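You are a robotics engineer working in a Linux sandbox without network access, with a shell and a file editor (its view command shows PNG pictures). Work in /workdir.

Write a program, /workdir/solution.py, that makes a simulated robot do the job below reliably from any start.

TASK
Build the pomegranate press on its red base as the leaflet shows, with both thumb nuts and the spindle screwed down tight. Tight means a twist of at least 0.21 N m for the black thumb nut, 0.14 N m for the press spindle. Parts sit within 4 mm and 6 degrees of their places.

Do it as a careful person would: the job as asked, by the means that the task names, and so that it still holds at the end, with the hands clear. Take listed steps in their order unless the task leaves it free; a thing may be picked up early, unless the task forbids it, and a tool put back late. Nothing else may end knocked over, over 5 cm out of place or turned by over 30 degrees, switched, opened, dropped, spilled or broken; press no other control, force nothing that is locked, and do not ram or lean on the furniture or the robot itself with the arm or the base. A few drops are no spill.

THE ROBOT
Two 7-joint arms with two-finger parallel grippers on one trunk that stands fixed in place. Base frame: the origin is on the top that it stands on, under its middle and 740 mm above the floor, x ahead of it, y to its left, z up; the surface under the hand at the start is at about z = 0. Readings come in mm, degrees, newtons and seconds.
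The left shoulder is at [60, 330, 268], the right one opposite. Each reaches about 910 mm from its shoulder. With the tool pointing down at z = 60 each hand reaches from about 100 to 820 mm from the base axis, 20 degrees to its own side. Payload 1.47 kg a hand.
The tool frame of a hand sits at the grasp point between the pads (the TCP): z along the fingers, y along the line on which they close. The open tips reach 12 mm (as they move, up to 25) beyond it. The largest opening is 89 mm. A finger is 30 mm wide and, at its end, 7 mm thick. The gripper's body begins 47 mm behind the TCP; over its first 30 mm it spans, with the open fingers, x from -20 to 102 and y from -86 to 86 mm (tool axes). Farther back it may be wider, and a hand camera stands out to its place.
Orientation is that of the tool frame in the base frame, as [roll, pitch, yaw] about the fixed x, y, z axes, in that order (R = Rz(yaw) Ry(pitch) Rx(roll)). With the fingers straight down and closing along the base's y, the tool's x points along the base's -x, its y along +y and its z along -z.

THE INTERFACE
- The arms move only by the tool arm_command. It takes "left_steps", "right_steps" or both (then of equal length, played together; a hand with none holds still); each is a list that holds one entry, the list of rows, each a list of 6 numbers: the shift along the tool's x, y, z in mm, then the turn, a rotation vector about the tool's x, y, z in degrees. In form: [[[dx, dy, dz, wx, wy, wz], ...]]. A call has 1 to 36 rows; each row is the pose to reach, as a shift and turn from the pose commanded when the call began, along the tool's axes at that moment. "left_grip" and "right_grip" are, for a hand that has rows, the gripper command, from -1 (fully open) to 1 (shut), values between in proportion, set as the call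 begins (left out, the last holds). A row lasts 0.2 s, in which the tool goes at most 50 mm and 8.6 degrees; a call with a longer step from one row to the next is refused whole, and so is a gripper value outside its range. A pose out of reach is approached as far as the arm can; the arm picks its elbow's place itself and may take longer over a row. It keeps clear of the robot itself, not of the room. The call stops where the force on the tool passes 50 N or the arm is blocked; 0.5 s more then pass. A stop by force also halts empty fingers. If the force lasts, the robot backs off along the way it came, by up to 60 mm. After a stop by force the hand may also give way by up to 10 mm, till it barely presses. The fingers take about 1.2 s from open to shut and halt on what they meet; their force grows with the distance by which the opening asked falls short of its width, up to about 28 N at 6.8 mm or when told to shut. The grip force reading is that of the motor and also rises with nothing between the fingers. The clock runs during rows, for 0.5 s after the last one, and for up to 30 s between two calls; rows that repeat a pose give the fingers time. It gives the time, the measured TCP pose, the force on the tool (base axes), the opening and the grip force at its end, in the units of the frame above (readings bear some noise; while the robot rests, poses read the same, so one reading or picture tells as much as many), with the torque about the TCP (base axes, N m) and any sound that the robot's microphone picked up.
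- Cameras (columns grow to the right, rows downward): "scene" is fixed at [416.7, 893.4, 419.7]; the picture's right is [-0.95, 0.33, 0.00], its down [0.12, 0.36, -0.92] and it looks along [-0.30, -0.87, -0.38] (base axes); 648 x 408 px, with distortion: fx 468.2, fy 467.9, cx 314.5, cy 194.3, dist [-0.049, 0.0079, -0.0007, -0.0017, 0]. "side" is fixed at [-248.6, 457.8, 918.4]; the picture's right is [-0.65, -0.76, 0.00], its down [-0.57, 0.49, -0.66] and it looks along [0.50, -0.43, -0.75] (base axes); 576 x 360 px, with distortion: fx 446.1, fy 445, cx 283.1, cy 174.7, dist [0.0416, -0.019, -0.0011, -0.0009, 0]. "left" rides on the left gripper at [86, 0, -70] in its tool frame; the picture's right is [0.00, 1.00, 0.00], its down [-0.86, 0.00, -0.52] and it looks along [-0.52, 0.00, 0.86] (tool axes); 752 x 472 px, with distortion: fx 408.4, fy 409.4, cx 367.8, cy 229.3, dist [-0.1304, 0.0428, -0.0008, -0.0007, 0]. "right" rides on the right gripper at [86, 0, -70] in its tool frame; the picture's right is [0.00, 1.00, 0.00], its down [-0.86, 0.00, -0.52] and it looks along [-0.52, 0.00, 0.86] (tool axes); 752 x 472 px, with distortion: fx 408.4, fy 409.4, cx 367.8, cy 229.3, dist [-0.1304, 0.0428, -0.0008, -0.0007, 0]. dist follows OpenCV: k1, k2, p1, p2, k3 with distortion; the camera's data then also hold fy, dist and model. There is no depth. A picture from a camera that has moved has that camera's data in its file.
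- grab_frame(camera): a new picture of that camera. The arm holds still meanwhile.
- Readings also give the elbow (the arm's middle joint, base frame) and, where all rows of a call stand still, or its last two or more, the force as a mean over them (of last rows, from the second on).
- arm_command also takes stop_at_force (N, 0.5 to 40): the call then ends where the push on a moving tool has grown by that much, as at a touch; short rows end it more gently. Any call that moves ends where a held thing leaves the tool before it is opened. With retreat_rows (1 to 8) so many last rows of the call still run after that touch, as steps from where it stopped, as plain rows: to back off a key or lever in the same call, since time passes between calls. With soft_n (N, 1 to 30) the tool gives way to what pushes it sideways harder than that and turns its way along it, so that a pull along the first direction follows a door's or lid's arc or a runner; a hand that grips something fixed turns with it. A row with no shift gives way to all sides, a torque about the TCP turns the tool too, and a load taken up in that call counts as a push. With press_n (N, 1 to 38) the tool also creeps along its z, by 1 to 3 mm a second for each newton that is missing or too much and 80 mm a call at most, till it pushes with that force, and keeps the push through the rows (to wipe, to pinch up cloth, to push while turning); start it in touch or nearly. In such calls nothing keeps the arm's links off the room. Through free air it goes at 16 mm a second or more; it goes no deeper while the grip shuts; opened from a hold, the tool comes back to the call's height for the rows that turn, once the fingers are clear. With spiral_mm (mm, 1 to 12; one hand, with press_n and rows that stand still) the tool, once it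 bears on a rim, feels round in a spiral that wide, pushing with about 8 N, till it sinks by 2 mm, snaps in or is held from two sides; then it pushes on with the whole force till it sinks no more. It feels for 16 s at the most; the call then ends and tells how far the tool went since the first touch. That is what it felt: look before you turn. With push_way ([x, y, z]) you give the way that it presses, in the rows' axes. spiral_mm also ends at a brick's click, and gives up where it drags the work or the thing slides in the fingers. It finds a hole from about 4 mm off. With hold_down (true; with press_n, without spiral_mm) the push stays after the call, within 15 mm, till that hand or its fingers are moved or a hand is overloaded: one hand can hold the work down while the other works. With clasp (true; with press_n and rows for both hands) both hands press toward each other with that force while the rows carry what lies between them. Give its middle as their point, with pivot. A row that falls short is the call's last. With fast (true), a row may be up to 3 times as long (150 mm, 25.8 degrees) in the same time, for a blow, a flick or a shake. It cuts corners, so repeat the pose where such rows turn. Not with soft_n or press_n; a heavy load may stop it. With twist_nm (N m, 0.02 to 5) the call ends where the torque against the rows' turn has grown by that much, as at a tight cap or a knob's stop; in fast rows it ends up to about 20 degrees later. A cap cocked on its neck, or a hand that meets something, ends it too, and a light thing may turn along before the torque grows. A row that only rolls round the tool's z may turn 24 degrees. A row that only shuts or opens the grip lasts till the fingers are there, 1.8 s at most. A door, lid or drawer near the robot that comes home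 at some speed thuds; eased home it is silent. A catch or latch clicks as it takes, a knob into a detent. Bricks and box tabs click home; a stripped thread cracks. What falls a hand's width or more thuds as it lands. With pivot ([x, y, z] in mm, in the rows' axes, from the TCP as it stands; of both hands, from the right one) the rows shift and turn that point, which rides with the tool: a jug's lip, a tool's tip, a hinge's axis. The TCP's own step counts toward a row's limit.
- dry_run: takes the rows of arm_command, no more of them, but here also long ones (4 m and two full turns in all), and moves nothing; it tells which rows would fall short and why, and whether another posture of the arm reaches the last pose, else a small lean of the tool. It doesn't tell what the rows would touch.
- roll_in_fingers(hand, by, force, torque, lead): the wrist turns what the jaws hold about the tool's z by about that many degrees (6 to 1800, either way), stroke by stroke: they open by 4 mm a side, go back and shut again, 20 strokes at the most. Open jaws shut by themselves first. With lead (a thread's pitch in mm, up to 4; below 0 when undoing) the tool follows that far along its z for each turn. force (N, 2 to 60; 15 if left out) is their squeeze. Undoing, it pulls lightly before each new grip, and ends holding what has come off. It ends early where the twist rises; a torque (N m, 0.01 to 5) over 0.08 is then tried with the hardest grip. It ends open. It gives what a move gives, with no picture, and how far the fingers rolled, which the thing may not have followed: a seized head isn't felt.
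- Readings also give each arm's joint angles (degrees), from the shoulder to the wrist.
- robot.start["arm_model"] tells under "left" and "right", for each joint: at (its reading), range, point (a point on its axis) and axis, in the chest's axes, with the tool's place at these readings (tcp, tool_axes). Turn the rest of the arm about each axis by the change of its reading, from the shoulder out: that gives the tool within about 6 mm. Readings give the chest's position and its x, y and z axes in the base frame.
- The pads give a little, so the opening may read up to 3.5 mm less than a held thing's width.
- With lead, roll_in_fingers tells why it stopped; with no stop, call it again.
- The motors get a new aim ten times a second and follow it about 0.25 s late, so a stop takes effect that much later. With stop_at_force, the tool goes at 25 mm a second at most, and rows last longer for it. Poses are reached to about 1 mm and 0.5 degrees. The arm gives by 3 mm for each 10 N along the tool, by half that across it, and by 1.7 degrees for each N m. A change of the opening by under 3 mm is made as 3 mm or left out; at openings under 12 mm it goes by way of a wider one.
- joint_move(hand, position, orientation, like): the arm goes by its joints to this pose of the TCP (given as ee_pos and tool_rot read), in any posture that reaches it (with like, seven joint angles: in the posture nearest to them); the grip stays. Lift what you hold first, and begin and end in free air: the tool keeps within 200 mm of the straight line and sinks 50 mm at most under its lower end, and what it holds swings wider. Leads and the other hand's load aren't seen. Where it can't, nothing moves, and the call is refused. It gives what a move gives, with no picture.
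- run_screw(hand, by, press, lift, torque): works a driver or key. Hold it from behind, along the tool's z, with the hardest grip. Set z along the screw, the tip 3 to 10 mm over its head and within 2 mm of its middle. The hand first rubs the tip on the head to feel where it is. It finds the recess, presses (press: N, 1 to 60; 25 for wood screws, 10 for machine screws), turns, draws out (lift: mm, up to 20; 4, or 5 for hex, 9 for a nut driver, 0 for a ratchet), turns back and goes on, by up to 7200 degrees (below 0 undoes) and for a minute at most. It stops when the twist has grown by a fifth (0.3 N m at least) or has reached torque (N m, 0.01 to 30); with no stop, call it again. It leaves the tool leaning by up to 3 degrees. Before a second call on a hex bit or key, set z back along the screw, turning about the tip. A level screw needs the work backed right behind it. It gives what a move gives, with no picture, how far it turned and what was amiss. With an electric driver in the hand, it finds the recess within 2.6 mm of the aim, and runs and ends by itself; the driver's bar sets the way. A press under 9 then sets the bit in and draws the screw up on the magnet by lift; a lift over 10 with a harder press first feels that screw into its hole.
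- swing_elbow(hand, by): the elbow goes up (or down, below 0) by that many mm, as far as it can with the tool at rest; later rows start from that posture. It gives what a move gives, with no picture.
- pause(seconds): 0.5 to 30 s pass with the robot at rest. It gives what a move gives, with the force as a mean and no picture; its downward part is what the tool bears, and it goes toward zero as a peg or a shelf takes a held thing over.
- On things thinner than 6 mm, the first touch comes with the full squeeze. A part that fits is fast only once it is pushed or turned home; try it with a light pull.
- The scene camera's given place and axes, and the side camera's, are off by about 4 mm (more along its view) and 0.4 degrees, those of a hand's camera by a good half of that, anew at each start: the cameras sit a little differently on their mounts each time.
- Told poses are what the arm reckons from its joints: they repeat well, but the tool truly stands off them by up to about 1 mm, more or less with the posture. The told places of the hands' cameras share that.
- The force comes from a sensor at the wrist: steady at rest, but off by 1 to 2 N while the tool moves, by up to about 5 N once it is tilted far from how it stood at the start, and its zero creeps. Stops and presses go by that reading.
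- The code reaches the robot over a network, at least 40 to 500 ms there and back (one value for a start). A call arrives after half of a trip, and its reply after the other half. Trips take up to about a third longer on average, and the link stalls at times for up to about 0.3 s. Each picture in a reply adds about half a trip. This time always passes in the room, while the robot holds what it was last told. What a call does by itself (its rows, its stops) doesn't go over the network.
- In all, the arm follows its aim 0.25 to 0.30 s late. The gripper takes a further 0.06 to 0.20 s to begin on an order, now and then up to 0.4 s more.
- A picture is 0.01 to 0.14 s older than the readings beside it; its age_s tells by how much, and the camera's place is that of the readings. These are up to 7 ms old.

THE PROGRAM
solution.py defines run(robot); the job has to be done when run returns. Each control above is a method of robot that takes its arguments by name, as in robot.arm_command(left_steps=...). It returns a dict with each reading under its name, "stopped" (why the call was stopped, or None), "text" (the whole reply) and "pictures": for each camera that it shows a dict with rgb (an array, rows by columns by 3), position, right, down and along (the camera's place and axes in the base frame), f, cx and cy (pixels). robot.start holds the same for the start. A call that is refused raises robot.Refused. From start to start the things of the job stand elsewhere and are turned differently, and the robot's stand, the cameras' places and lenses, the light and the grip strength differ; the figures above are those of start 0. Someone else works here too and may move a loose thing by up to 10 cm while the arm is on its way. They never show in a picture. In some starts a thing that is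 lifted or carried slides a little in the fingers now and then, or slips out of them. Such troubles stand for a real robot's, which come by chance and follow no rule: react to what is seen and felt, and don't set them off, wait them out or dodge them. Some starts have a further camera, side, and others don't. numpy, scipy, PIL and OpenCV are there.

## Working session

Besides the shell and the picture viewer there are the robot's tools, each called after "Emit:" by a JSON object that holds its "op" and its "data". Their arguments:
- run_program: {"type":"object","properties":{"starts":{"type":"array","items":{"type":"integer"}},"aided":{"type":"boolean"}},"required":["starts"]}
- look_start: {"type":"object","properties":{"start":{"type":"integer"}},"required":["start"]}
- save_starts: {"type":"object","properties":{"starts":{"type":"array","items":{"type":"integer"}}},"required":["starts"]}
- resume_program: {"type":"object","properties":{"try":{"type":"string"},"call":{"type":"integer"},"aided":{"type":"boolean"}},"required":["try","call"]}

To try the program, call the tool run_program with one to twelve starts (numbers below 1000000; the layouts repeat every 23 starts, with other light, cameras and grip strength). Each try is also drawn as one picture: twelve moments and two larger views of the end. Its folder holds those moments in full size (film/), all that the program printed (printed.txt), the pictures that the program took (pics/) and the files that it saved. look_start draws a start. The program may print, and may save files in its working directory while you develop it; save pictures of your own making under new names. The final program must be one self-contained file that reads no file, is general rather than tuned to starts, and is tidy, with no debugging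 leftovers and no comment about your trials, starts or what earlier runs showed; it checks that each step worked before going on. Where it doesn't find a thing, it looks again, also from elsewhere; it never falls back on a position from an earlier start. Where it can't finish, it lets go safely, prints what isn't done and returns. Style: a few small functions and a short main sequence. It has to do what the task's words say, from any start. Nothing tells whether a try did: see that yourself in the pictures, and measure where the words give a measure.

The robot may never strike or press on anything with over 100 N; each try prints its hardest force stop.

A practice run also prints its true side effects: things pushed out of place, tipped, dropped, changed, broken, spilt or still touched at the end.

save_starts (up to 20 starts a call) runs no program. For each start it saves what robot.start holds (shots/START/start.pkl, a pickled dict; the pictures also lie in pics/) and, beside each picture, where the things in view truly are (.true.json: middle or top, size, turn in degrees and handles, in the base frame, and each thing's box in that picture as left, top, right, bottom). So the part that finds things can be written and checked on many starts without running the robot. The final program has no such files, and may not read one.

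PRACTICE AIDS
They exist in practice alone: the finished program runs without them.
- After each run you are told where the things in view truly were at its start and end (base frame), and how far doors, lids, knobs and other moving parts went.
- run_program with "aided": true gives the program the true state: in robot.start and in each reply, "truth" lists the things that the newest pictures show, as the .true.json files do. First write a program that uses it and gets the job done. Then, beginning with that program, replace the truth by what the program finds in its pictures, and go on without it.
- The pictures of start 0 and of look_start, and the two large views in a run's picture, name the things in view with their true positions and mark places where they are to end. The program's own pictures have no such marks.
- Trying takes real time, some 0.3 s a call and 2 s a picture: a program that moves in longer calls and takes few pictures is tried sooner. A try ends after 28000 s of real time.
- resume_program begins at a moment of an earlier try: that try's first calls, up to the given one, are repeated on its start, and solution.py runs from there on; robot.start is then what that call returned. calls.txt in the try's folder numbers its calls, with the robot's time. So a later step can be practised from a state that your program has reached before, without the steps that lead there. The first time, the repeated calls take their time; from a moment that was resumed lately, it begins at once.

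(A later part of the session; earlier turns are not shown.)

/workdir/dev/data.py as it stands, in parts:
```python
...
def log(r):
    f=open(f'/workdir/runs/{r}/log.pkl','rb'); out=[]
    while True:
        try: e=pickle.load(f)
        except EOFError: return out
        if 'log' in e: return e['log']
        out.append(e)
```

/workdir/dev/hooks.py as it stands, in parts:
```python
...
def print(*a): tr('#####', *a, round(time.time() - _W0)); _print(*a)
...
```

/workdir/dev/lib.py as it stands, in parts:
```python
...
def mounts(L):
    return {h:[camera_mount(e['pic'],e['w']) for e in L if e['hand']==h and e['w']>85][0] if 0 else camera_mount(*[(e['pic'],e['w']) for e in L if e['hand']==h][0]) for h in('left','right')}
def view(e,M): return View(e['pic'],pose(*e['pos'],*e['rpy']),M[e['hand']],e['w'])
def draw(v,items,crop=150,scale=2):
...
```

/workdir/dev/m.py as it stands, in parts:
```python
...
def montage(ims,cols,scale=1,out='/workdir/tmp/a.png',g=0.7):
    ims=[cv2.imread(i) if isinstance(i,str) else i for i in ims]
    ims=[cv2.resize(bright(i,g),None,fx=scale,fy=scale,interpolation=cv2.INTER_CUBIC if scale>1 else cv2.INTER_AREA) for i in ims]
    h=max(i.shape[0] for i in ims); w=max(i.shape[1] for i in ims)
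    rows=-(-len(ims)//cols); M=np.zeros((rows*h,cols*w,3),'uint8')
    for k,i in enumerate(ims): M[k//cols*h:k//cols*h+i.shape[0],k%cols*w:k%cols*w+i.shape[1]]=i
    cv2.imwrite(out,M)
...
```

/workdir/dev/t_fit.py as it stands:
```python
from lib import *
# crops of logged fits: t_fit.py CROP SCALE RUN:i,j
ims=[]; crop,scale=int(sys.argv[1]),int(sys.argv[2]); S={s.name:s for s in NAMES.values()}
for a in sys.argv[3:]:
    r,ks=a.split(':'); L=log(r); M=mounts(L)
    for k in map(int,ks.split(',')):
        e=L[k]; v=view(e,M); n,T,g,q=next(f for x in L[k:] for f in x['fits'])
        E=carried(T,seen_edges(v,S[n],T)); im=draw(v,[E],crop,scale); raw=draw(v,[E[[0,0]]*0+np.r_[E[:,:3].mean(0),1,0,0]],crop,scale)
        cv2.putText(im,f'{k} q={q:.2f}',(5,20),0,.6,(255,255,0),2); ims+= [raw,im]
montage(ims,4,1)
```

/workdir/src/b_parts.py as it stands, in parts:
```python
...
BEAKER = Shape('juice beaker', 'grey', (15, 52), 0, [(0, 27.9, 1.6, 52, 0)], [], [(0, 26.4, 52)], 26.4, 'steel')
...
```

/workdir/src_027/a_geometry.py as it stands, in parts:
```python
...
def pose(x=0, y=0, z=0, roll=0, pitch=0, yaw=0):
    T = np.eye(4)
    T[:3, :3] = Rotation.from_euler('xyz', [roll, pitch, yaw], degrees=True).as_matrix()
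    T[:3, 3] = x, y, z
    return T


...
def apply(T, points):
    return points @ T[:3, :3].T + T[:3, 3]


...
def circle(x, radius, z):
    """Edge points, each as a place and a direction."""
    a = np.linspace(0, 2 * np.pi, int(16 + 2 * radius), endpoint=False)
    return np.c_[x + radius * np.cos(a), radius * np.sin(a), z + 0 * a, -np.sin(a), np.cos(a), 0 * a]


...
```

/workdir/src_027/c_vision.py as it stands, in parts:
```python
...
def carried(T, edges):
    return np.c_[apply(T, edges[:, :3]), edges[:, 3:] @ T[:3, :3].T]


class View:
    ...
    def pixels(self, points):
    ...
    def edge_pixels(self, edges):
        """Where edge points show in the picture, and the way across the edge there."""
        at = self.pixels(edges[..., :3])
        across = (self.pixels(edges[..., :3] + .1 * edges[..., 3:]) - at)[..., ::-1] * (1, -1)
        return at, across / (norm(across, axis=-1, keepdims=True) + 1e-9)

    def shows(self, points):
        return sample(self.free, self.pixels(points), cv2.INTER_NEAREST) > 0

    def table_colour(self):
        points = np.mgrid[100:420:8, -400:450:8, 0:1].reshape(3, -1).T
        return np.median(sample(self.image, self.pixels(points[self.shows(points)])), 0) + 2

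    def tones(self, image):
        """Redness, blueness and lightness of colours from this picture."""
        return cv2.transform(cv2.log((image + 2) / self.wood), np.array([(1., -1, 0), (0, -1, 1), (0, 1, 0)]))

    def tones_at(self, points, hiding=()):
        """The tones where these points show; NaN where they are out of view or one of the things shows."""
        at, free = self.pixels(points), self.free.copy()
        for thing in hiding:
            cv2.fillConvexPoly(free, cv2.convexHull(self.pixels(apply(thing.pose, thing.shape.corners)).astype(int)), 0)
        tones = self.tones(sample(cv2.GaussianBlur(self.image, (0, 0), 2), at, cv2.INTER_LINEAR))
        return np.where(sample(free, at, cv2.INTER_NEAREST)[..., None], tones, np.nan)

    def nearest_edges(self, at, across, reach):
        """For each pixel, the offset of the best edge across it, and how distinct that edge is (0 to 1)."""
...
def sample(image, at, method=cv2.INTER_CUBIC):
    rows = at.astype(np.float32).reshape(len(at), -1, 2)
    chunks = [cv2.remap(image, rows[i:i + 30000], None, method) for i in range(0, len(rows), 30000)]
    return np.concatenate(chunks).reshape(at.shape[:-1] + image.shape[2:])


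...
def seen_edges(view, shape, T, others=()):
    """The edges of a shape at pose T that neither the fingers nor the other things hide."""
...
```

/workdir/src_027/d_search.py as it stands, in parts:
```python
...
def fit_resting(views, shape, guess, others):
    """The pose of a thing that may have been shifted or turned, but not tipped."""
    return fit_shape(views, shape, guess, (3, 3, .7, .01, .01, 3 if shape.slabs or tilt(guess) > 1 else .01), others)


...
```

```bash
cd /workdir; d=runs/027_start10; sed -n 36,125p $d/trace.txt | cut -c1-200; sed -n 358,432p $d/trace.txt | grep -E 'look|fit' | cut -c1-200
```

```text
==  juice beaker right grasp yaw 90 lean 0 goal yaw -60
  joints jump<look_at_press t=72.0 r [320.8  59.  300.4] 0.2 w 88.7 F [0.1, 0.2, 0.2] M [-0.03, 0.01, 0.01] [48, 2, 5, 102, 6, 81, -128] 
  jump<look_at_press t=73.4 r [375.1 129.7 299.6] 0.1 w 88.7 F [0.0, 0.3, 0.0] M [-0.04, 0.0, 0.01] [52, 21, 2, 78, 6, 87, -128] 
  look 7 look_at_press<inspect [375.  129.4 300. ]
    fit check_press<inspect base q=0.81 [375.5 129.6  -0. ] yaw -89.7 tilt 0.0 moved [ 0.6  0.2 -0. ] [ 0.  -0.   0.1] true-> [-0.5  0.4  1.5] tilt 0 yaw -90.0
  jump<take t=76.0 r [320.   58.2 299.8] 0.1 w 88.7 F [0.2, 0.3, -0.1] M [-0.04, 0.04, 0.02] [51, 2, 2, 103, 7, 81, -128] 
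  joints jump<take t=78.9 r [145.  -74.1 290. ] -90.2 w 88.7 F [-0.1, 0.1, 0.3] M [-0.01, -0.01, 0.0] [70, -42, 1, 142, 1, 80, -19] 
  jump<take t=79.8 r [145.2 -74.  277.9] -90.1 w 88.7 F [-0.2, 0.3, 0.3] M [-0.06, -0.02, 0.0] [70, -42, 2, 144, 1, 78, -19] 
  grip<take t=81.2 r [145.1 -74.1 277.8] -90.1 w 71.9 F [0.0, 0.4, 0.3] M [-0.05, 0.01, 0.0] [70, -42, 2, 144, 1, 78, -19] 
  take<run t=88.2 r [145.1 -74.  117.5] -90.1 w 71.9 F [0.0, 0.2, 0.3] M [-0.02, 0.0, 0.0] [69, -31, 3, 165, 2, 46, -20] 
  look 8 take<run [145.2 -74.  117.7]
    fit take<run juice beaker q=0.56 [145.3 -74.3  -1. ] yaw 180.0 tilt 0.0 moved [-0.2 -0.2 -0. ] [ 0.  0. -0.] true-> [0.7 0.3 1. ] tilt 0 yaw -156.0
  take<run t=91.8 r [144.9 -75.   75.4] -90.1 w 71.9 F [0.1, 0.5, 0.3] M [-0.07, 0.02, 0.0] [68, -23, 4, 168, 2, 35, -20] 
  look 9 take<run [144.9 -74.9  75.6]
    fit take<run juice beaker q=0.65 [145.7 -74.5  -0.6] yaw 180.0 tilt 0.0 moved [ 0.3 -0.2  0.4] [ 0.  0. -0.] true-> [0.3 0.5 0.6] tilt 0 yaw -156.0
  take<run t=94.9 r [145.8 -74.5  46.2] -90.1 w 71.9 F [0.0, 0.1, 0.2] M [-0.02, 0.01, 0.0] [68, -16, 4, 169, 2, 27, -20] 
  look 10 take<run [145.8 -74.5  46.4]
    fit take<run juice beaker q=0.68 [145.6 -74.4  -0.8] yaw -180.0 tilt 0.0 moved [-0.1  0.  -0.1] [0. 0. 0.] true-> [0.4 0.4 0.8] tilt 0 yaw -156.0
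  take<run t=97.1 r [145.8 -74.5  46.4] -90.1 w 71.9 F [0.0, 0.1, 0.2] M [-0.01, 0.01, 0.0] [68, -16, 4, 169, 2, 27, -20] 
  grip<take t=99.0 r [146.  -74.   46.6] -90.1 w 56.0 F [-0.1, 0.5, 0.1] M [-0.02, -0.05, 0.0] [68, -16, 4, 169, 2, 27, -20] 
  lift<lift t=100.5 r [146.  -74.4  82.3] -90.1 w 56.0 F [0.1, 0.1, -0.6] M [-0.01, 0.01, 0.01] [70, -24, 2, 168, 1, 37, -19] 
  lift<lift t=102.0 r [145.8 -74.3 111.7] -90.1 w 56.0 F [0.2, 0.4, -0.6] M [-0.06, 0.04, 0.0] [70, -30, 2, 166, 1, 45, -20] 
  lift<lift t=103.7 r [145.7 -74.7 269.3] -89.9 w 9.9 F [0.0, 0.1, 0.1] M [-0.02, 0.01, 0.0] [69, -42, 2, 146, 2, 76, -20] stopped in row 5 (right hand): the held thing left the tool; the commanded po
##### juice beaker: lifting it was stopped 379
  grip<release t=105.5 r [145.6 -74.8 269.1] -89.9 w 66.1 F [0.0, 0.3, 0.0] M [-0.04, 0.0, 0.0] [69, -42, 2, 146, 2, 76, -20] 
  release<put_back t=106.5 r [145.7 -74.6 299.3] -89.9 w 65.5 F [0.1, 0.3, 0.0] M [-0.05, 0.01, 0.0] [68, -42, 2, 141, 2, 81, -20] 
  release<put_back t=107.3 r [145.7 -74.4 299.4] -89.9 w 66.1 F [0.3, 0.4, 0.1] M [-0.06, 0.04, 0.01] [68, -42, 2, 141, 2, 81, -20] 
  grip<release t=108.6 r [145.7 -74.5 299.4] -89.9 w 88.7 F [0.1, 0.5, 0.1] M [-0.07, 0.01, 0.01] [68, -42, 2, 141, 2, 81, -20] 
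  joints jump<use t=111.5 r [ 400.1 -520.5  329.8] 59.9 w 88.7 F [-0.1, 0.4, 0.3] M [-0.05, -0.02, 0.0] [-29, -17, 0, 118, 0, 80, 91] 
  joints jump<survey t=115.5 l [219.8 130.1 300.6] -179.9 w 88.7 F [-0.1, 0.7, 0.1] M [-0.08, -0.01, -0.03] [69, -57, 2, 152, -22, 77, 74] 
  look 11 survey<fit_part [220.  130.1 300.8]
  joints jump<survey t=118.3 l [420.5 149.7 299.7] 179.8 w 88.7 F [-0.7, 0.3, -0.1] M [-0.04, -0.11, 0.0] [31, -31, 1, 141, -16, 49, 40] 
  look 12 survey<fit_part [420.2 149.5 300.1]
  joints jump<survey t=121.3 l [349.5 370.4 299.8] -180.0 w 88.7 F [-0.4, 0.3, 0.1] M [-0.03, -0.06, 0.0] [-11, -60, 0, 158, 5, 58, -12] 
  look 13 survey<fit_part [349.9 370.2 299.9]
  joints jump<use t=125.0 l [165.  715.2 329.9] 165.2 w 88.7 F [-0.7, 0.0, 0.0] M [0.0, -0.1, 0.01] [-74, -16, -1, 116, 0, 79, -89] 
  joints jump<survey t=128.0 r [219.3   0.4 300.3] 150.0 w 88.7 F [-0.3, 0.4, -0.2] M [-0.07, -0.04, -0.03] [76, -17, 3, 124, -23, 82, 114] 
  look 14 survey<fit_part [219.6   0.2 300.4]
  joints jump<survey t=130.4 r [410.9 -14.1 300.3] 130.1 w 88.7 F [-0.4, 0.2, 0.3] M [-0.01, -0.03, 0.0] [61, 2, -8, 105, -24, 80, 109] 
  jump<survey t=131.2 r [420.1   0.2 300.3] 130.1 w 88.7 F [-0.3, 0.8, 0.1] M [-0.12, -0.03, -0.02] [61, 5, -7, 101, -24, 81, 109] 
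  look 15 survey<fit_part [419.8  -0.2 300. ]
  jump<survey t=133.2 r [410.3 -13.4 299.2] 130.2 w 88.7 F [-0.2, 0.4, -0.2] M [-0.06, -0.02, -0.02] [61, 2, -7, 105, -24, 80, 109] 
  joints jump<survey t=135.2 r [ 229.7 -200.   300. ] 149.8 w 88.7 F [-0.1, 0.2, -0.2] M [-0.04, -0.01, -0.02] [63, -59, 2, 152, -23, 89, 95] 
  look 16 survey<fit_part [ 230.  -199.8  300.1]
  joints jump<survey t=138.0 r [ 380.7 -301.   299.8] 90.0 w 88.7 F [-0.5, 0.5, 0.3] M [-0.05, -0.05, 0.03] [20, -25, 1, 131, -22, 85, 116] 
  look 17 survey<fit_part [ 379.8 -299.6  300.2]
    fit check_press<survey base q=0.77 [375.  129.6  -0. ] yaw -89.8 tilt 0.0 moved [-0.5 -0.  -0. ] [ 0.  -0.  -0.1] true-> [0.  0.4 1.5] tilt 0 yaw -90.0
    fit survey<fit_part mill crown q=0.58 [370.6 499.2  -1. ] yaw -180.0 tilt 0.0 moved [ 0.1  0.2 -0.4] [0. 0. 0.] 
    fit survey<fit_part mill crown q=0.55 [466.  498.9  -1.1] yaw -180.0 tilt 0.0 moved [ 0.2 -0.  -0.6] [0. 0. 0.] 
    fit find<survey funnel bridge q=0.88 [393.4 410.7  11.3] yaw 179.5 tilt 0.0 moved [-0.3  2.  -1.7] [-0.   0.  -0.5] true-> [-0.4  0.3  1.7] tilt 0 yaw -1.0
    fit find<survey crossbar q=0.81 [392.7 325.4  13. ] yaw 179.4 tilt 0.0 moved [ 0.2  0.4 -1. ] [ 0.  -0.  -0.6] true-> [-0.7  0.6  1. ] tilt 0 yaw -1.0
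    fit find<survey drip spout q=0.84 [ 382.8 -235.2   12. ] yaw 180.0 tilt 0.0 moved [-0.9  1.1 -0. ] [-0. -0. -0.] true-> [0.2 0.2 0. ] tilt 0 yaw 176.0
    fit find<survey seed basket q=0.68 [202.   57.8  -1.2] yaw 180.0 tilt 0.0 moved [-0.5  0.3 -1.2] [ 0. -0. -0.] true-> [-0.   0.2  1.2] tilt 0 yaw 176.0
    fit find<survey black spacer q=0.89 [ 483.9 -221.3    8.6] yaw -180.0 tilt 0.0 moved [ 0.2 -0.1 -0.4] [0. 0. 0.] true-> [0.1 0.3 0.5] tilt 0 yaw 176.0
    fit find<survey black spacer q=0.94 [ 480.2 -274.3    8.7] yaw -180.0 tilt 0.0 moved [ 0.2  0.7 -0.3] [-0.  0.  0.] true-> [0.8 0.3 0.4] tilt 0 yaw 176.0
    fit find<survey brass spacer q=0.66 [ 473.4 -379.8    8.8] yaw -180.0 tilt 0.0 moved [-0.4  0.2 -0.2] [0. 0. 0.] true-> [ 0.6 -0.2  0.2] tilt 0 yaw 176.0
    fit find<survey brass spacer q=0.75 [ 476.7 -327.2    8.8] yaw -180.0 tilt 0.0 moved [-0.8  0.3 -0.2] [0. 0. 0.] true-> [0.3 0.2 0.2] tilt 0 yaw 176.0
    fit find<survey plunger q=0.76 [199.2 186.3  -0.5] yaw 180.0 tilt 0.0 moved [-0.8  0.  -0.5] [ 0. -0. -0.] true-> [-0.2  0.7  0.5] tilt 0 yaw 142.0
    fit find<survey thumb nut q=0.83 [475.4 206.   -0.6] yaw -180.0 tilt 0.0 moved [ 0.4 -0.2 -0.6] [-0.  0.  0.] true-> [-0.4 -0.   1. ] tilt 0 yaw -166.0
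    fit find<survey thumb nut q=0.83 [481.4 104.6  -0.4] yaw -180.0 tilt 0.0 moved [ 0.1 -0.4 -0.4] [-0.  0.  0.] true-> [-0.4  0.4  0.7] tilt 0 yaw -168.0
    fit find<survey spindle q=0.50 [ 375.6 -349.6   12.1] yaw -93.6 tilt 0.0 moved [0.6 0.4 0.1] [0.  0.  0.1] true-> [ 0.4 -0.4  0.5] tilt 0 yaw -94.0
  joints jump<look_round t=174.1 r [ -30.9 -120.2  300.7] 30.0 w 88.7 F [0.0, 0.4, 0.1] M [-0.06, 0.0, 0.01] [112, -51, 1, 145, 0, 86, -97] 
  look 18 look_round<examine [ -30.9 -120.1  300.7]
  joints jump<look_round t=180.8 r [  64.7 -145.7  300.2] 120.1 w 88.7 F [0.0, 0.5, -0.1] M [-0.08, -0.01, 0.01] [83, -61, 3, 149, 3, 92, 144] 
  look 19 look_round<examine [  64.6 -145.7  300.1]
  joints jump<look_round t=184.1 r [ 99.9 -84.7 300.1] -179.9 w 88.7 F [-0.1, 0.2, -0.4] M [-0.03, -0.02, 0.01] [77, -47, 2, 143, 2, 84, 78] 
  look 20 look_round<examine [ 99.9 -85.  300.1]
    fit examine<seek juice beaker q=0.50 [ 24.2 -79.6  50.4] yaw -0.0 tilt 177.7 moved [-5.8  5.4 50.4] [   0.  -177.9   -1.4] true-> [-0.2  0.2  1.6] tilt 180 yaw -37.0
  joints jump<use t=218.2 r [ 399.8 -520.8  329.9] 59.9 w 88.7 F [0.2, 0.6, 0.0] M [-0.08, 0.02, 0.01] [-29, -17, 0, 118, 0, 80, 91] 
  joints jump<look_round t=221.6 l [-39.6 430.  299.8] 0.1 w 88.7 F [-0.4, -0.1, 0.0] M [0.02, -0.06, 0.0] [-138, -71, 1, 152, 1, 100, 43] 
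  look 21 look_round<examine [-39.7 430.2 299.9]
  joints jump<look_round t=225.0 l [ 64.9 490.1 299.5] -120.0 w 88.7 F [-0.7, 0.2, -0.3] M [-0.05, -0.09, 0.01] [-90, -67, 1, 150, 1, 96, -30] 
  look 22 look_round<examine [ 65.2 490.2 300.1]
  joints jump<look_round t=227.7 l [ -5.5 491.  300.2] -59.7 w 88.7 F [-0.5, 0.1, 0.0] M [-0.01, -0.07, 0.01] [-113, -63, 0, 149, 1, 94, 7] 
  look 23 look_round<examine [ -5.1 491.  300.2]
    fit examine<seek juice beaker q=0.32 [ 12.4 447.3  34.5] yaw -1.6 tilt 94.5 moved [-17.6  17.3  34.5] [ 1.3 94.5 -1.3] true-> [ -15.3 -525.5   -6.5] tilt 180 yaw -37.0
==  juice beaker right grasp yaw 45 lean 140 goal yaw -50 RIGHTING from [ 23.2 -79.2  24.4] tilt 178 hand 42 -> [ 179.9 -103.3   32.9] tilt 90 hand 50 pad [-8.5 -8.5 30.8]
  joints jump<use t=261.6 l [165.5 714.7 329.4] 165.0 w 88.7 F [-0.5, -0.3, -0.1] M [0.04, -0.08, 0.01] [-75, -16, 0, 116, 0, 79, -90] 
  joints jump<look_at_press t=266.7 r [320.7  58.8 299.8] 0.5 w 88.7 F [-0.1, 0.1, 0.1] M [-0.01, -0.01, 0.01] [38, 2, 16, 102, 6, 81, -128] 
  jump<look_at_press t=267.9 r [374.6 129.8 300.5] 0.4 w 88.7 F [-0.1, 0.3, -0.3] M [-0.03, -0.01, 0.01] [40, 21, 17, 78, 0, 86, -124] 
  look 24 look_at_press<inspect [374.5 129.3 300.1]
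    fit check_press<inspect base q=0.78 [375.3 129.6  -0. ] yaw -89.7 tilt 0.0 moved [ 0.4 -0.  -0. ] [0.  0.  0.1] true-> [-0.3  0.4  1.5] tilt 0 yaw -90.0
  jump<take t=270.4 r [320.7  59.  300.4] 0.3 w 88.7 F [-0.2, 0.3, 0.4] M [-0.04, -0.03, 0.02] [36, 2, 17, 102, 6, 80, -128] 
  joints jump<take t=272.7 r [ 36.8 -92.6 290.7] -45.1 w 88.7 F [0.1, 0.4, 0.3] M [-0.07, -0.03, 0.07] [53, -73, 0, 165, 42, 84, -84] 
  grip<take t=273.9 r [ 36.7 -92.6 290.6] -45.1 w 71.9 F [0.2, 0.4, 0.2] M [-0.06, -0.01, 0.08] [53, -73, 0, 165, 42, 84, -84] 
  take<run t=279.2 r [ 39.8 -95.1 199.2] -45.5 w 71.9 F [0.4, 0.5, 0.4] M [-0.08, 0.01, 0.09] [97, -94, -50, 181, -23, 62, -42] stopped in row 3 (right hand): the arm was blocked (forearm on something
##### juice beaker: something is in the way of the hand 738
  release<put_back t=281.2 r [ 39.9 -95.  228. ] -45.5 w 71.6 F [-0.1, 0.3, -0.1] M [-0.03, -0.01, 0.05] [102, -94, -44, 177, -19, 64, -38] 
  release<put_back t=282.2 r [ 39.9 -95.4 289.4] -45.5 w 71.9 F [0.2, 0.2, -0.1] M [-0.02, 0.01, 0.05] [111, -92, -35, 167, -13, 68, -32] 
  grip<release t=283.4 r [ 40.1 -95.3 289.6] -45.5 w 88.7 F [-0.1, 0.5, 0.2] M [-0.07, -0.03, 0.05] [111, -92, -35, 167, -13, 68, -32] 
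  joints jump<look_round t=1058.9 r [ -30.2 -104.6  299.9] 30.0 w 88.7 F [-0.6, -0.4, 0.5] M [0.08, -0.06, 0.0] [110, -48, 2, 143, 1, 84, -100] 
  look 86 look_round<examine [ -30.  -104.4  300. ]
  joints jump<look_round t=1065.6 r [  65.4 -129.9  300.2] 120.2 w 88.7 F [-0.5, -0.5, 0.2] M [0.09, -0.06, 0.0] [83, -58, 3, 148, 3, 90, 144] 
  look 87 look_round<examine [  65.4 -129.8  300.2]
  joints jump<look_round t=1069.7 r [100.  -69.9 300.5] -180.0 w 88.7 F [-0.4, -0.6, 0.2] M [0.09, -0.05, 0.0] [78, -43, 2, 141, 2, 82, 79] 
  look 88 look_round<examine [100.  -69.9 300.4]
    fit examine<seek juice beaker q=0.49 [ 23.1 -79.1  -1.2] yaw 0.0 tilt 0.0 moved [-6.9 -9.1 -1.2] [-0. -0.  0.] true-> [-0.1  0.1  1.2] tilt 180 yaw -37.0
  joints jump<look_round t=1110.0 l [390.  554.8 300.3] -0.1 w 88.7 F [-0.8, 0.7, -0.8] M [-0.11, -0.11, 0.0] [-35, -15, 1, 121, 0, 74, 146] 
  look 89 look_round<examine [390.  554.8 300.3]
  joints jump<look_round t=1115.8 l [513.4 516.8 300.1] 150.1 w 88.7 F [-0.8, 0.4, -0.3] M [-0.06, -0.1, 0.01] [-18, 2, -4, 102, 0, 75, -52] 
  jump<look_round t=1116.6 l [520.5 520.4 300. ] 150.2 w 88.7 F [-0.6, 0.2, 0.0] M [-0.04, -0.07, 0.0] [-18, 4, -4, 101, 0, 76, -52] 
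  look 90 look_round<examine [520.5 520.2 299.9]
  jump<look_round t=1118.6 l [513.  516.9 299.5] 150.2 w 88.7 F [-0.6, 0.6, -0.3] M [-0.08, -0.07, 0.0] [-18, 2, -4, 103, 0, 75, -52] 
  joints jump<look_round t=1121.5 l [454.3 621.  299.8] -89.8 w 88.7 F [-0.6, 0.5, -0.5] M [-0.07, -0.08, 0.0] [-23, 2, -13, 103, 1, 75, 53] 
  jump<look_round t=1122.3 l [459.8 624.9 300. ] -89.9 w 88.7 F [-0.4, 0.5, -0.5] M [-0.08, -0.04, 0.0] [-24, 4, -13, 101, 1, 76, 53] 
  look 91 look_round<examine [459.7 624.8 300. ]
    fit examine<seek juice beaker q=0.34 [467.1 587.   68.3] yaw -0.2 tilt 170.1 moved [ 7.1 32.  68.3] [  -0.  -177.3  -15. ] true-> [-443.2 -670.3  -16.7] tilt 180 yaw -37.0
  joints jump<look_at_press t=1163.1 r [320.3  59.5 299.9] 0.1 w 88.7 F [-0.3, -0.2, 0.4] M [0.05, -0.04, 0.0] [37, 2, 17, 102, 6, 81, -128] 
  jump<look_at_press t=1165.1 r [374.8 129.4 300.2] 0.0 w 88.7 F [-0.2, -0.5, 0.3] M [0.08, -0.03, 0.0] [39, 21, 18, 78, 0, 86, -124] 
  look 92 look_at_press<inspect [374.8 129.4 300.1]
    fit check_press<inspect base q=0.80 [375.4 129.6  -0. ] yaw -89.7 tilt 0.0 moved [ 0.6 -0.2 -0. ] [ 0.  -0.   0.1] true-> [-0.4  0.4  1.5] tilt 0 yaw -90.0
  look 93 take<run [ 22.9 -79.  117.7]
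    fit take<run juice beaker q=0.61 [ 23.  -79.   -1.1] yaw 0.0 tilt 0.0 moved [-0.1  0.1  0.1] [-0. -0.  0.] true-> [-0.  -0.   1.1] tilt 180 yaw -37.0
  look 94 take<run [ 23.  -78.5  74.6]
    fit take<run juice beaker q=0.54 [ 23.1 -79.   -1.6] yaw 0.0 tilt 0.0 moved [ 0.1 -0.1 -0.5] [-0. -0.  0.] true-> [-0.1  0.   1.6] tilt 180 yaw -37.0
  look 95 take<run [ 22.9 -78.6  45.9]
    fit take<run juice beaker q=0.50 [ 23.1 -78.9  -2. ] yaw 0.0 tilt 0.0 moved [-0.   0.1 -0.4] [0. 0. 0.] true-> [-0.1 -0.1  2. ] tilt 180 yaw -37.0
  look 96 measure<lift [  23.4 -104.2  277.7]
    fit measure<lift juice beaker q=0.59 [  23.9 -104.5  230.1] yaw 0.0 tilt 0.0 moved [ 0.5 -0.3 -0. ] [ 0. -0.  0.] true-> [ 0.1 -0.5  1.9] tilt 180 yaw -38.0
  look 97 measure<carry [375.2 129.4 277.4]
    fit measure<carry juice beaker q=0.41 [373.5 131.  231.1] yaw 170.0 tilt 0.5 moved [-1.2  0.8  1.3] [ 0.2 -0.3  0. ] true-> [ 1.3 -0.9 -0.1] tilt 179 yaw 132.0
    fit carry<run base q=0.81 [374.8 129.3  -0.1] yaw -89.8 tilt 0.0 moved [-0.6 -0.3 -0. ] [-0.  0. -0.] true-> [0.2 0.7 1.6] tilt 0 yaw -90.0
  look 98 measure<align [376.6 127.5  86.8]
    fit measure<align juice beaker q=0.54 [376.2 128.2  40.1] yaw 170.4 tilt 0.5 moved [ 1.  -0.6 -0.3] [ 0.3 -0.3 -0. ] true-> [-0.4 -0.4  0.9] tilt 180 yaw 133.0
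  look 99 measure<align [374.5 128.3  86. ]
    fit measure<align juice beaker q=0.56 [374.2 129.4  39.4] yaw 170.4 tilt 0.4 moved [-0.1  0.   0. ] [ 0.2 -0.2  0. ] true-> [-0.4 -0.4  0.6] tilt 179 yaw 133.0
  jump<look_at_press t=1238.4 r [338.3  73.2 290.1] -59.6 w 88.7 F [-0.4, -0.5, 0.4] M [0.08, -0.05, 0.0] [97, 2, -42, 105, 1, 72, -66] 
  joints jump<look_at_press t=1240.4 r [321.3  58.1 300.5] 0.2 w 88.7 F [-0.5, -0.5, 0.4] M [0.08, -0.04, 0.0] [66, 2, -13, 102, 7, 81, -129] 
  jump<look_at_press t=1242.4 r [374.8 129.3 300.5] 0.1 w 88.7 F [-0.2, -0.1, 0.2] M [0.03, 0.0, 0.01] [63, 21, -13, 78, 11, 87, -131] 
  look 100 look_at_press<check [374.9 129.2 300.4]
    fit check<fit_part juice beaker q=0.50 [374.4 131.4  20. ] yaw 170.4 tilt 0.0 moved [-1.   1.8 -0. ] [0. 0. 0.] true-> [-0.4 -1.4  3. ] tilt 173 yaw 132.0
    fit check_press<check base q=0.81 [375.3 129.7  -0.1] yaw -89.8 tilt 0.0 moved [-0.1  0.1 -0. ] [ 0. -0. -0.] true-> [-0.3  0.3  1.6] tilt 0 yaw -90.0
```

```bash
cd /workdir/dev; cat t_pic.py m.py; python3 t_fit.py 90 2 027_start10:18,20,8,93,10,95,100 && echo ok
```

```text
from lib import *
ims=[]
for a in sys.argv[2:]:
    r,ks=a.split(':'); L=log(r)
    for k in ks.split(','):
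        im=np.ascontiguousarray(L[int(k)]['pic']['rgb'][...,::-1]); cv2.putText(im,f'{r} {k} {L[int(k)]["tag"]}',(10,25),0,.7,(255,255,0),2); ims.append(im)
    del L
montage(ims,2 if len(ims)<7 else 3,float(sys.argv[1]))
import sys,cv2,numpy as np
def bright(im,g=0.7): return np.clip(255*(im/255.)**g,0,255).astype('uint8')
def montage(ims,cols,scale=1,out='/workdir/tmp/a.png',g=0.7):
    ims=[cv2.imread(i) if isinstance(i,str) else i for i in ims]
    ims=[cv2.resize(bright(i,g),None,fx=scale,fy=scale,interpolation=cv2.INTER_CUBIC if scale>1 else cv2.INTER_AREA) for i in ims]
    h=max(i.shape[0] for i in ims); w=max(i.shape[1] for i in ims)
    rows=-(-len(ims)//cols); M=np.zeros((rows*h,cols*w,3),'uint8')
    for k,i in enumerate(ims): M[k//cols*h:k//cols*h+i.shape[0],k%cols*w:k%cols*w+i.shape[1]]=i
    cv2.imwrite(out,M)
if __name__=='__main__':
    montage(sys.argv[3:],int(sys.argv[1]),float(sys.argv[2]))
ok
```

View /workdir/tmp/a.png

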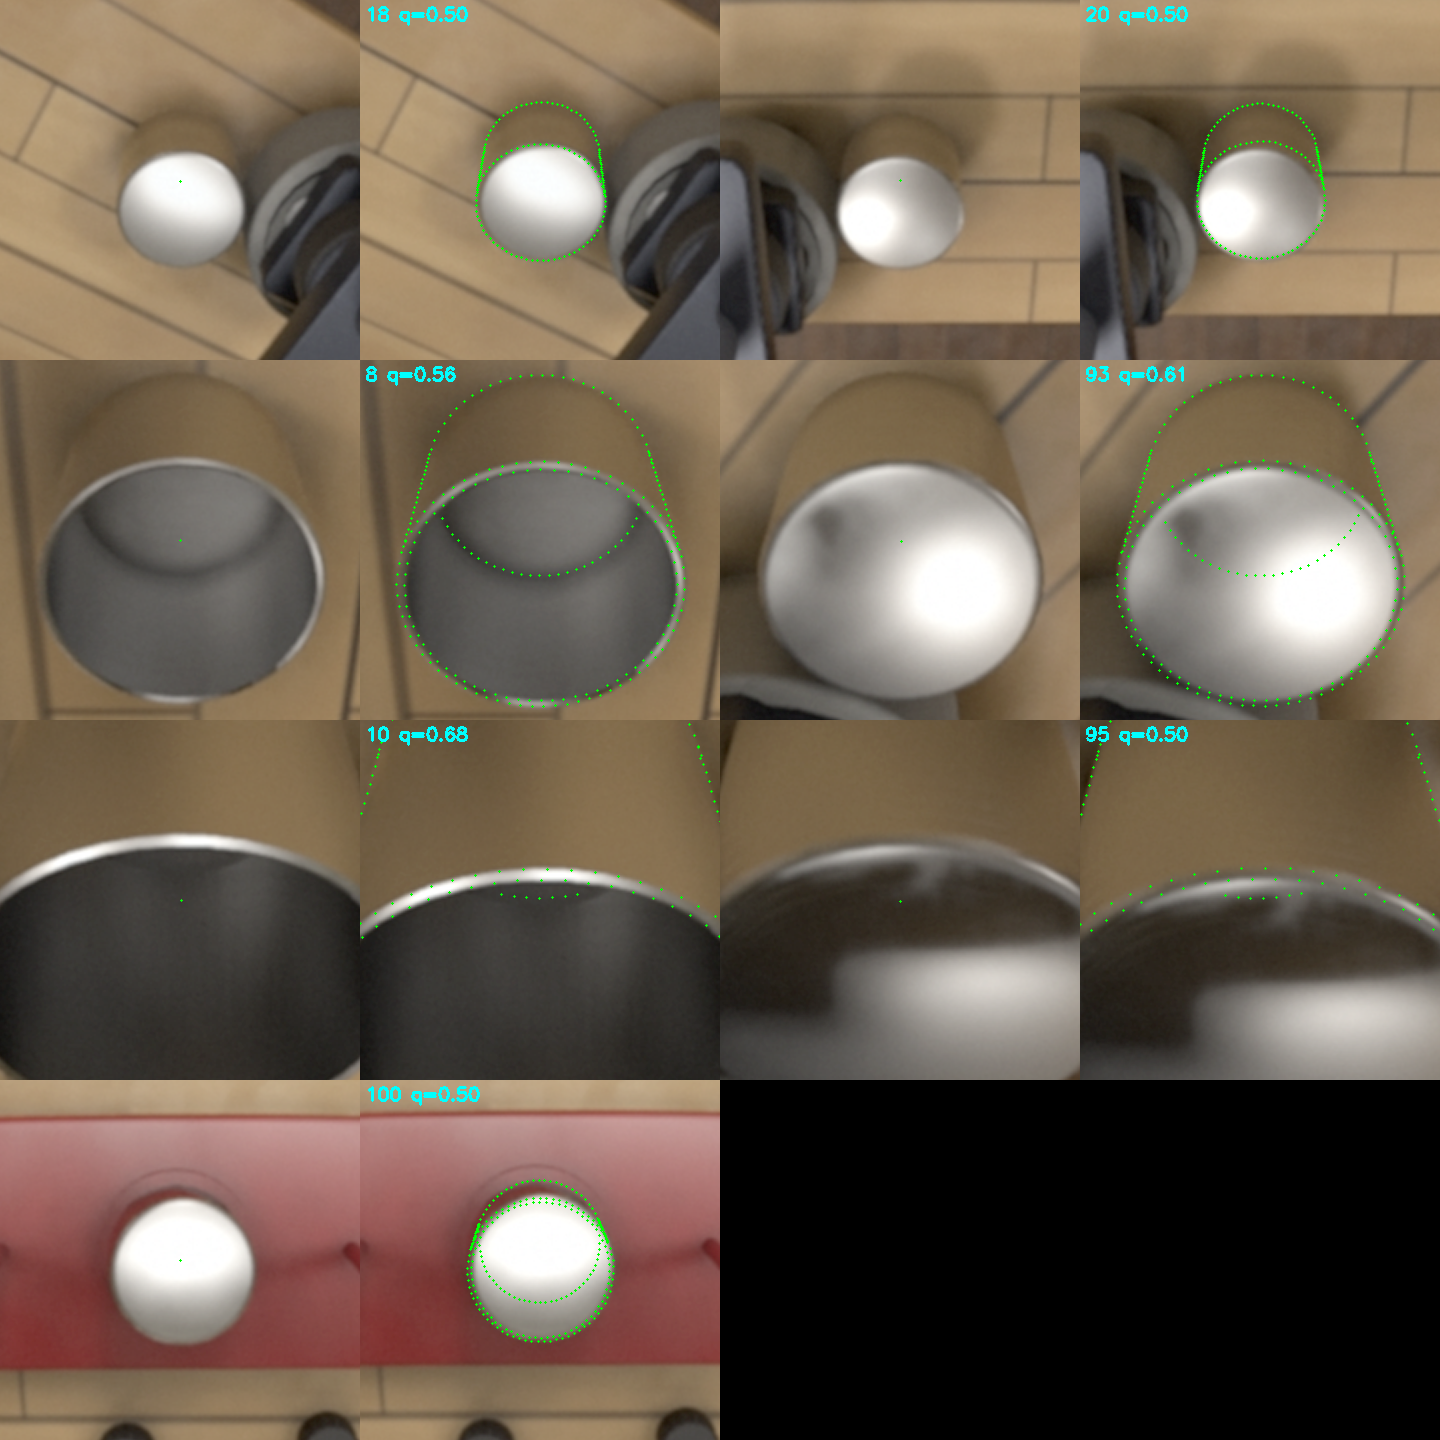

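```bash
cd /workdir/dev; cat data.py; cat > t_inv.py <<'E'
from lib import *
# cues for beaker upright / inverted in high views
for r in sys.argv[1:]:
    L=log(r); M=mounts(L); W={h:view(next(e for e in L if e['hand']==h),M).table_colour() for h in M}
    rows={0:[],1:[]}
    for k,e in enumerate(L):
        if not e['truth'] or e['pos'][2]<285 or e['w']<80: continue
        t=[t for t in e['truth'] if 'beaker' in t['name']]
        if not t or 10<t[0]['tilt']<170 or t[0]['centre'][2]>30: continue
        t=t[0]; v=view(e,M); v.wood=W[e['hand']]; T=pose(*t['centre'][:2],0)
        if norm(v.eye[:2]-T[:2,3])>190: continue
        T,q=fit_resting([v],BEAKER,T,[])
        P=apply(T,np.vstack([circle(0,rr,52)[:,:3] for rr in (6,13,20)]))
        if not v.shows(P).all(): continue
        l=v.tones_at(P[None])[0,:,2]
        E=seen_edges(v,BEAKER,T); E=E[(E[:,2]==1)&(np.hypot(E[:,0],E[:,1])<26.6)]
        if len(E)<5: continue
        off,s=v.nearest_edges(*v.edge_pixels(carried(T,E)),3)
        rows[int(t['tilt']>90)].append((round(float(l.mean()),2),round(float(l.max()),2),round(float((s*(abs(off)<2)).mean()),2),round(float(q),2)))
    for i in rows:
        if rows[i]: a=np.array(rows[i]); print(r,'INV' if i else 'up ',len(a),'mean l',a[:,0].min(),a[:,0].max(),'max l',a[:,1].min(),a[:,1].max(),'floor',a[:,2].min(),a[:,2].max(),'q',a[:,3].min(),a[:,3].max(),flush=True)
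    del L
E
time python3 t_inv.py $(cd ../runs; ls -d 027* 026* 025* 020* 021* 022* 2>/dev/null)
```

```text
import pickle,glob,sys
sys.path.insert(0,'/workdir/dev')
RUNS=['012_start0','012_start1','013_start2','013_start3','013_start5','013_start7','013_start9','013_start12']
def log(r):
    f=open(f'/workdir/runs/{r}/log.pkl','rb'); out=[]
    while True:
        try: e=pickle.load(f)
        except EOFError: return out
        if 'log' in e: return e['log']
        out.append(e)
020_start12 up  1 mean l -0.66 -0.66 max l -0.24 -0.24 floor 0.32 0.32 q 0.61 0.61
020_start16 up  2 mean l -0.33 -0.3 max l -0.09 0.37 floor 0.63 0.67 q 0.61 0.62
020_start5 up  1 mean l -0.39 -0.39 max l 0.01 0.01 floor 0.67 0.67 q 0.62 0.62
020_start7 up  1 mean l -0.31 -0.31 max l 0.11 0.11 floor 0.71 0.71 q 0.65 0.65
020_start9 up  1 mean l -0.42 -0.42 max l -0.06 -0.06 floor 0.68 0.68 q 0.62 0.62
021_start16 up  2 mean l -0.33 -0.31 max l -0.1 0.36 floor 0.58 0.72 q 0.62 0.65
021_start19 up  2 mean l -0.69 -0.21 max l 0.12 0.14 floor 0.65 0.74 q 0.6 0.63
021_start21 up  1 mean l -0.34 -0.34 max l 0.08 0.08 floor 0.67 0.67 q 0.65 0.65
021_start3 up  1 mean l -0.43 -0.43 max l -0.13 -0.13 floor 0.58 0.58 q 0.55 0.55
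021_start5 up  1 mean l -0.4 -0.4 max l 0.0 0.0 floor 0.71 0.71 q 0.65 0.65
021_start7 up  1 mean l -0.29 -0.29 max l 0.1 0.1 floor 0.73 0.73 q 0.65 0.65
021_start9 up  1 mean l -0.42 -0.42 max l -0.04 -0.04 floor 0.72 0.72 q 0.63 0.63
025_start0 up  1 mean l -0.54 -0.54 max l -0.09 -0.09 floor 0.54 0.54 q 0.55 0.55
025_start10 up  1 mean l -0.15 -0.15 max l 0.26 0.26 floor 0.72 0.72 q 0.58 0.58
025_start11 up  1 mean l -0.24 -0.24 max l 0.15 0.15 floor 0.74 0.74 q 0.59 0.59
025_start15 up  2 mean l -0.18 -0.1 max l 0.18 0.62 floor 0.57 0.91 q 0.53 0.59
025_start17 up  2 mean l -0.04 0.4 max l 0.78 0.84 floor 0.94 0.99 q 0.61 0.69
025_start20 up  1 mean l -0.02 -0.02 max l 0.37 0.37 floor 0.81 0.81 q 0.64 0.64
025_start6 up  5 mean l -0.0 0.26 max l 0.35 0.51 floor 0.06 0.31 q 0.44 0.57
025_start8 up  5 mean l -0.62 0.8 max l -0.24 1.05 floor 0.36 0.98 q 0.52 0.67
026_start0 up  7 mean l -0.53 -0.08 max l -0.08 0.7 floor 0.55 0.95 q 0.56 0.75
026_start2 up  6 mean l -0.35 -0.1 max l 0.03 0.51 floor 0.65 0.98 q 0.58 0.76
026_start5 up  21 mean l -0.69 -0.07 max l -0.18 0.68 floor 0.43 0.98 q 0.58 0.77
026_start9 up  4 mean l -0.43 -0.13 max l -0.06 0.3 floor 0.7 0.97 q 0.63 0.76
027_start10 up  1 mean l -0.15 -0.15 max l 0.25 0.25 floor 0.72 0.72 q 0.56 0.56
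027_start10 INV 18 mean l 0.32 0.61 max l 0.78 0.82 floor 0.02 0.56 q 0.42 0.56
027_start12 up  1 mean l -0.58 -0.58 max l -0.19 -0.19 floor 0.46 0.46 q 0.63 0.63
027_start20 up  1 mean l -0.11 -0.11 max l 0.31 0.31 floor 0.81 0.81 q 0.58 0.58
027_start7 up  1 mean l -0.44 -0.44 max l -0.01 -0.01 floor 0.66 0.66 q 0.66 0.66
027_start8 up  6 mean l -0.58 0.02 max l -0.17 0.62 floor 0.41 0.97 q 0.51 0.66
real	0m29.030s
user	0m21.377s
sys	0m5.031s
```

```bash
cd /workdir/dev; cat > t_inv.py <<'E'
from lib import *
ims=[]
for r in sys.argv[1:]:
    L=log(r); M=mounts(L); W={h:view(next(e for e in L if e['hand']==h),M).table_colour() for h in M}
    rows={0:[],1:[]}
    for k,e in enumerate(L):
        if not e['truth'] or e['pos'][2]<285 or e['w']<80: continue
        t=[t for t in e['truth'] if 'beaker' in t['name']]
        if not t or 10<t[0]['tilt']<170 or t[0]['centre'][2]>30: continue
        t=t[0]; v=view(e,M); v.wood=W[e['hand']]; T=pose(*t['centre'][:2],0)
        if norm(v.eye[:2]-T[:2,3])>190: continue
        T,q=fit_resting([v],BEAKER,T,[])
        if not v.shows(apply(T,circle(0,27,52)[:,:3])).all(): continue
        E=seen_edges(v,BEAKER,T); E=E[(E[:,2]==1)&(np.hypot(E[:,0],E[:,1])<26.6)]
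        if len(E)<5: continue
        off,s=v.nearest_edges(*v.edge_pixels(carried(T,E)),3)
        l=[v.tones(sample(v.image,v.pixels(apply(T,circle(0,27,52)[None,:,:3]*(rr/27,rr/27,1)))))[0,:,2] for rr in (22,26.5)]
        c=np.median(l[1]-l[0])
        rows[int(t['tilt']>90)].append((round(float((s*(abs(off)<2)).mean()),2),round(float(c),2)))
        if r[4:] in('start6','start8') and r[:3]=='025' or t['tilt']>90 and len(rows[1])<7:
            im=draw(v,[np.array([[*apply(T,np.array([0,0,40.])),1,0,0]])],60,2); cv2.putText(im,f'{rows[int(t["tilt"]>90)][-1]}',(5,20),0,.6,(255,255,0),2); ims.append(im)
    for i in rows:
        if rows[i]: print(r,'INV' if i else 'up ',rows[i][:18],flush=True)
    del L
montage(ims,6,1)
E
time python3 t_inv.py $(cd ../runs; ls -d 027* 026* 025* 020* 021* 022* 2>/dev/null)
```

```text
020_start12 up  [(0.32, 0.19)]
020_start16 up  [(0.63, 0.05), (0.67, 0.08)]
020_start5 up  [(0.67, 0.05)]
020_start7 up  [(0.71, 0.1)]
020_start9 up  [(0.68, 0.03)]
021_start16 up  [(0.58, 0.09), (0.72, 0.12)]
021_start19 up  [(0.74, -0.08), (0.65, 0.23)]
021_start21 up  [(0.67, 0.06)]
021_start5 up  [(0.71, 0.19)]
021_start7 up  [(0.73, 0.11)]
021_start9 up  [(0.72, 0.12)]
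025_start0 up  [(0.54, 0.06)]
025_start10 up  [(0.72, -0.09)]
025_start11 up  [(0.74, 0.04)]
025_start15 up  [(0.57, -0.11), (0.91, 0.1)]
025_start17 up  [(0.99, -0.18), (0.94, 0.06)]
025_start20 up  [(0.81, -0.04)]
025_start6 up  [(0.28, -0.1), (0.31, -0.11), (0.06, -0.04), (0.24, -0.13), (0.27, -0.21)]
025_start8 up  [(0.36, 0.19), (0.8, -0.12), (0.71, 0.15), (0.98, 0.05), (0.92, -0.52)]
026_start0 up  [(0.62, 0.03), (0.55, 0.08), (0.86, 0.01), (0.84, -0.07), (0.95, 0.0), (0.61, 0.23), (0.6, 0.01)]
026_start2 up  [(0.98, 0.04), (0.76, 0.02), (0.97, 0.11), (0.97, 0.03), (0.82, 0.13), (0.65, 0.04)]
026_start5 up  [(0.71, 0.06), (0.71, 0.05), (0.64, 0.03), (0.73, 0.04), (0.76, 0.07), (0.78, 0.01), (0.72, 0.05), (0.82, -0.05), (0.74, 0.06), (0.69, -0.03), (0.58, 0.08), (0.72, -0.03), (0.78, 0.02), (0.63, 0.19), (0.97, 0.03), (0.75, 0.19), (0.43, 0.06), (0.97, 0.01)]
026_start9 up  [(0.7, 0.04), (0.7, 0.07), (0.97, 0.11), (0.95, 0.04)]
027_start10 up  [(0.72, -0.09)]
027_start10 INV [(0.5, -0.46), (0.1, -0.48), (0.02, -0.31), (0.51, -0.44), (0.09, -0.51), (0.02, -0.29), (0.56, -0.39), (0.12, -0.48), (0.02, -0.3), (0.46, -0.43), (0.09, -0.48), (0.03, -0.3), (0.49, -0.46), (0.07, -0.46), (0.03, -0.32), (0.54, -0.45), (0.12, -0.51), (0.03, -0.3)]
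027_start12 up  [(0.46, 0.17)]
027_start20 up  [(0.81, -0.05)]
027_start7 up  [(0.66, 0.1)]
027_start8 up  [(0.41, 0.19), (0.72, -0.08), (0.87, 0.15), (0.97, -0.0), (0.77, 0.28), (0.49, 0.01)]
real	0m27.883s
user	0m22.008s
sys	0m4.025s
```

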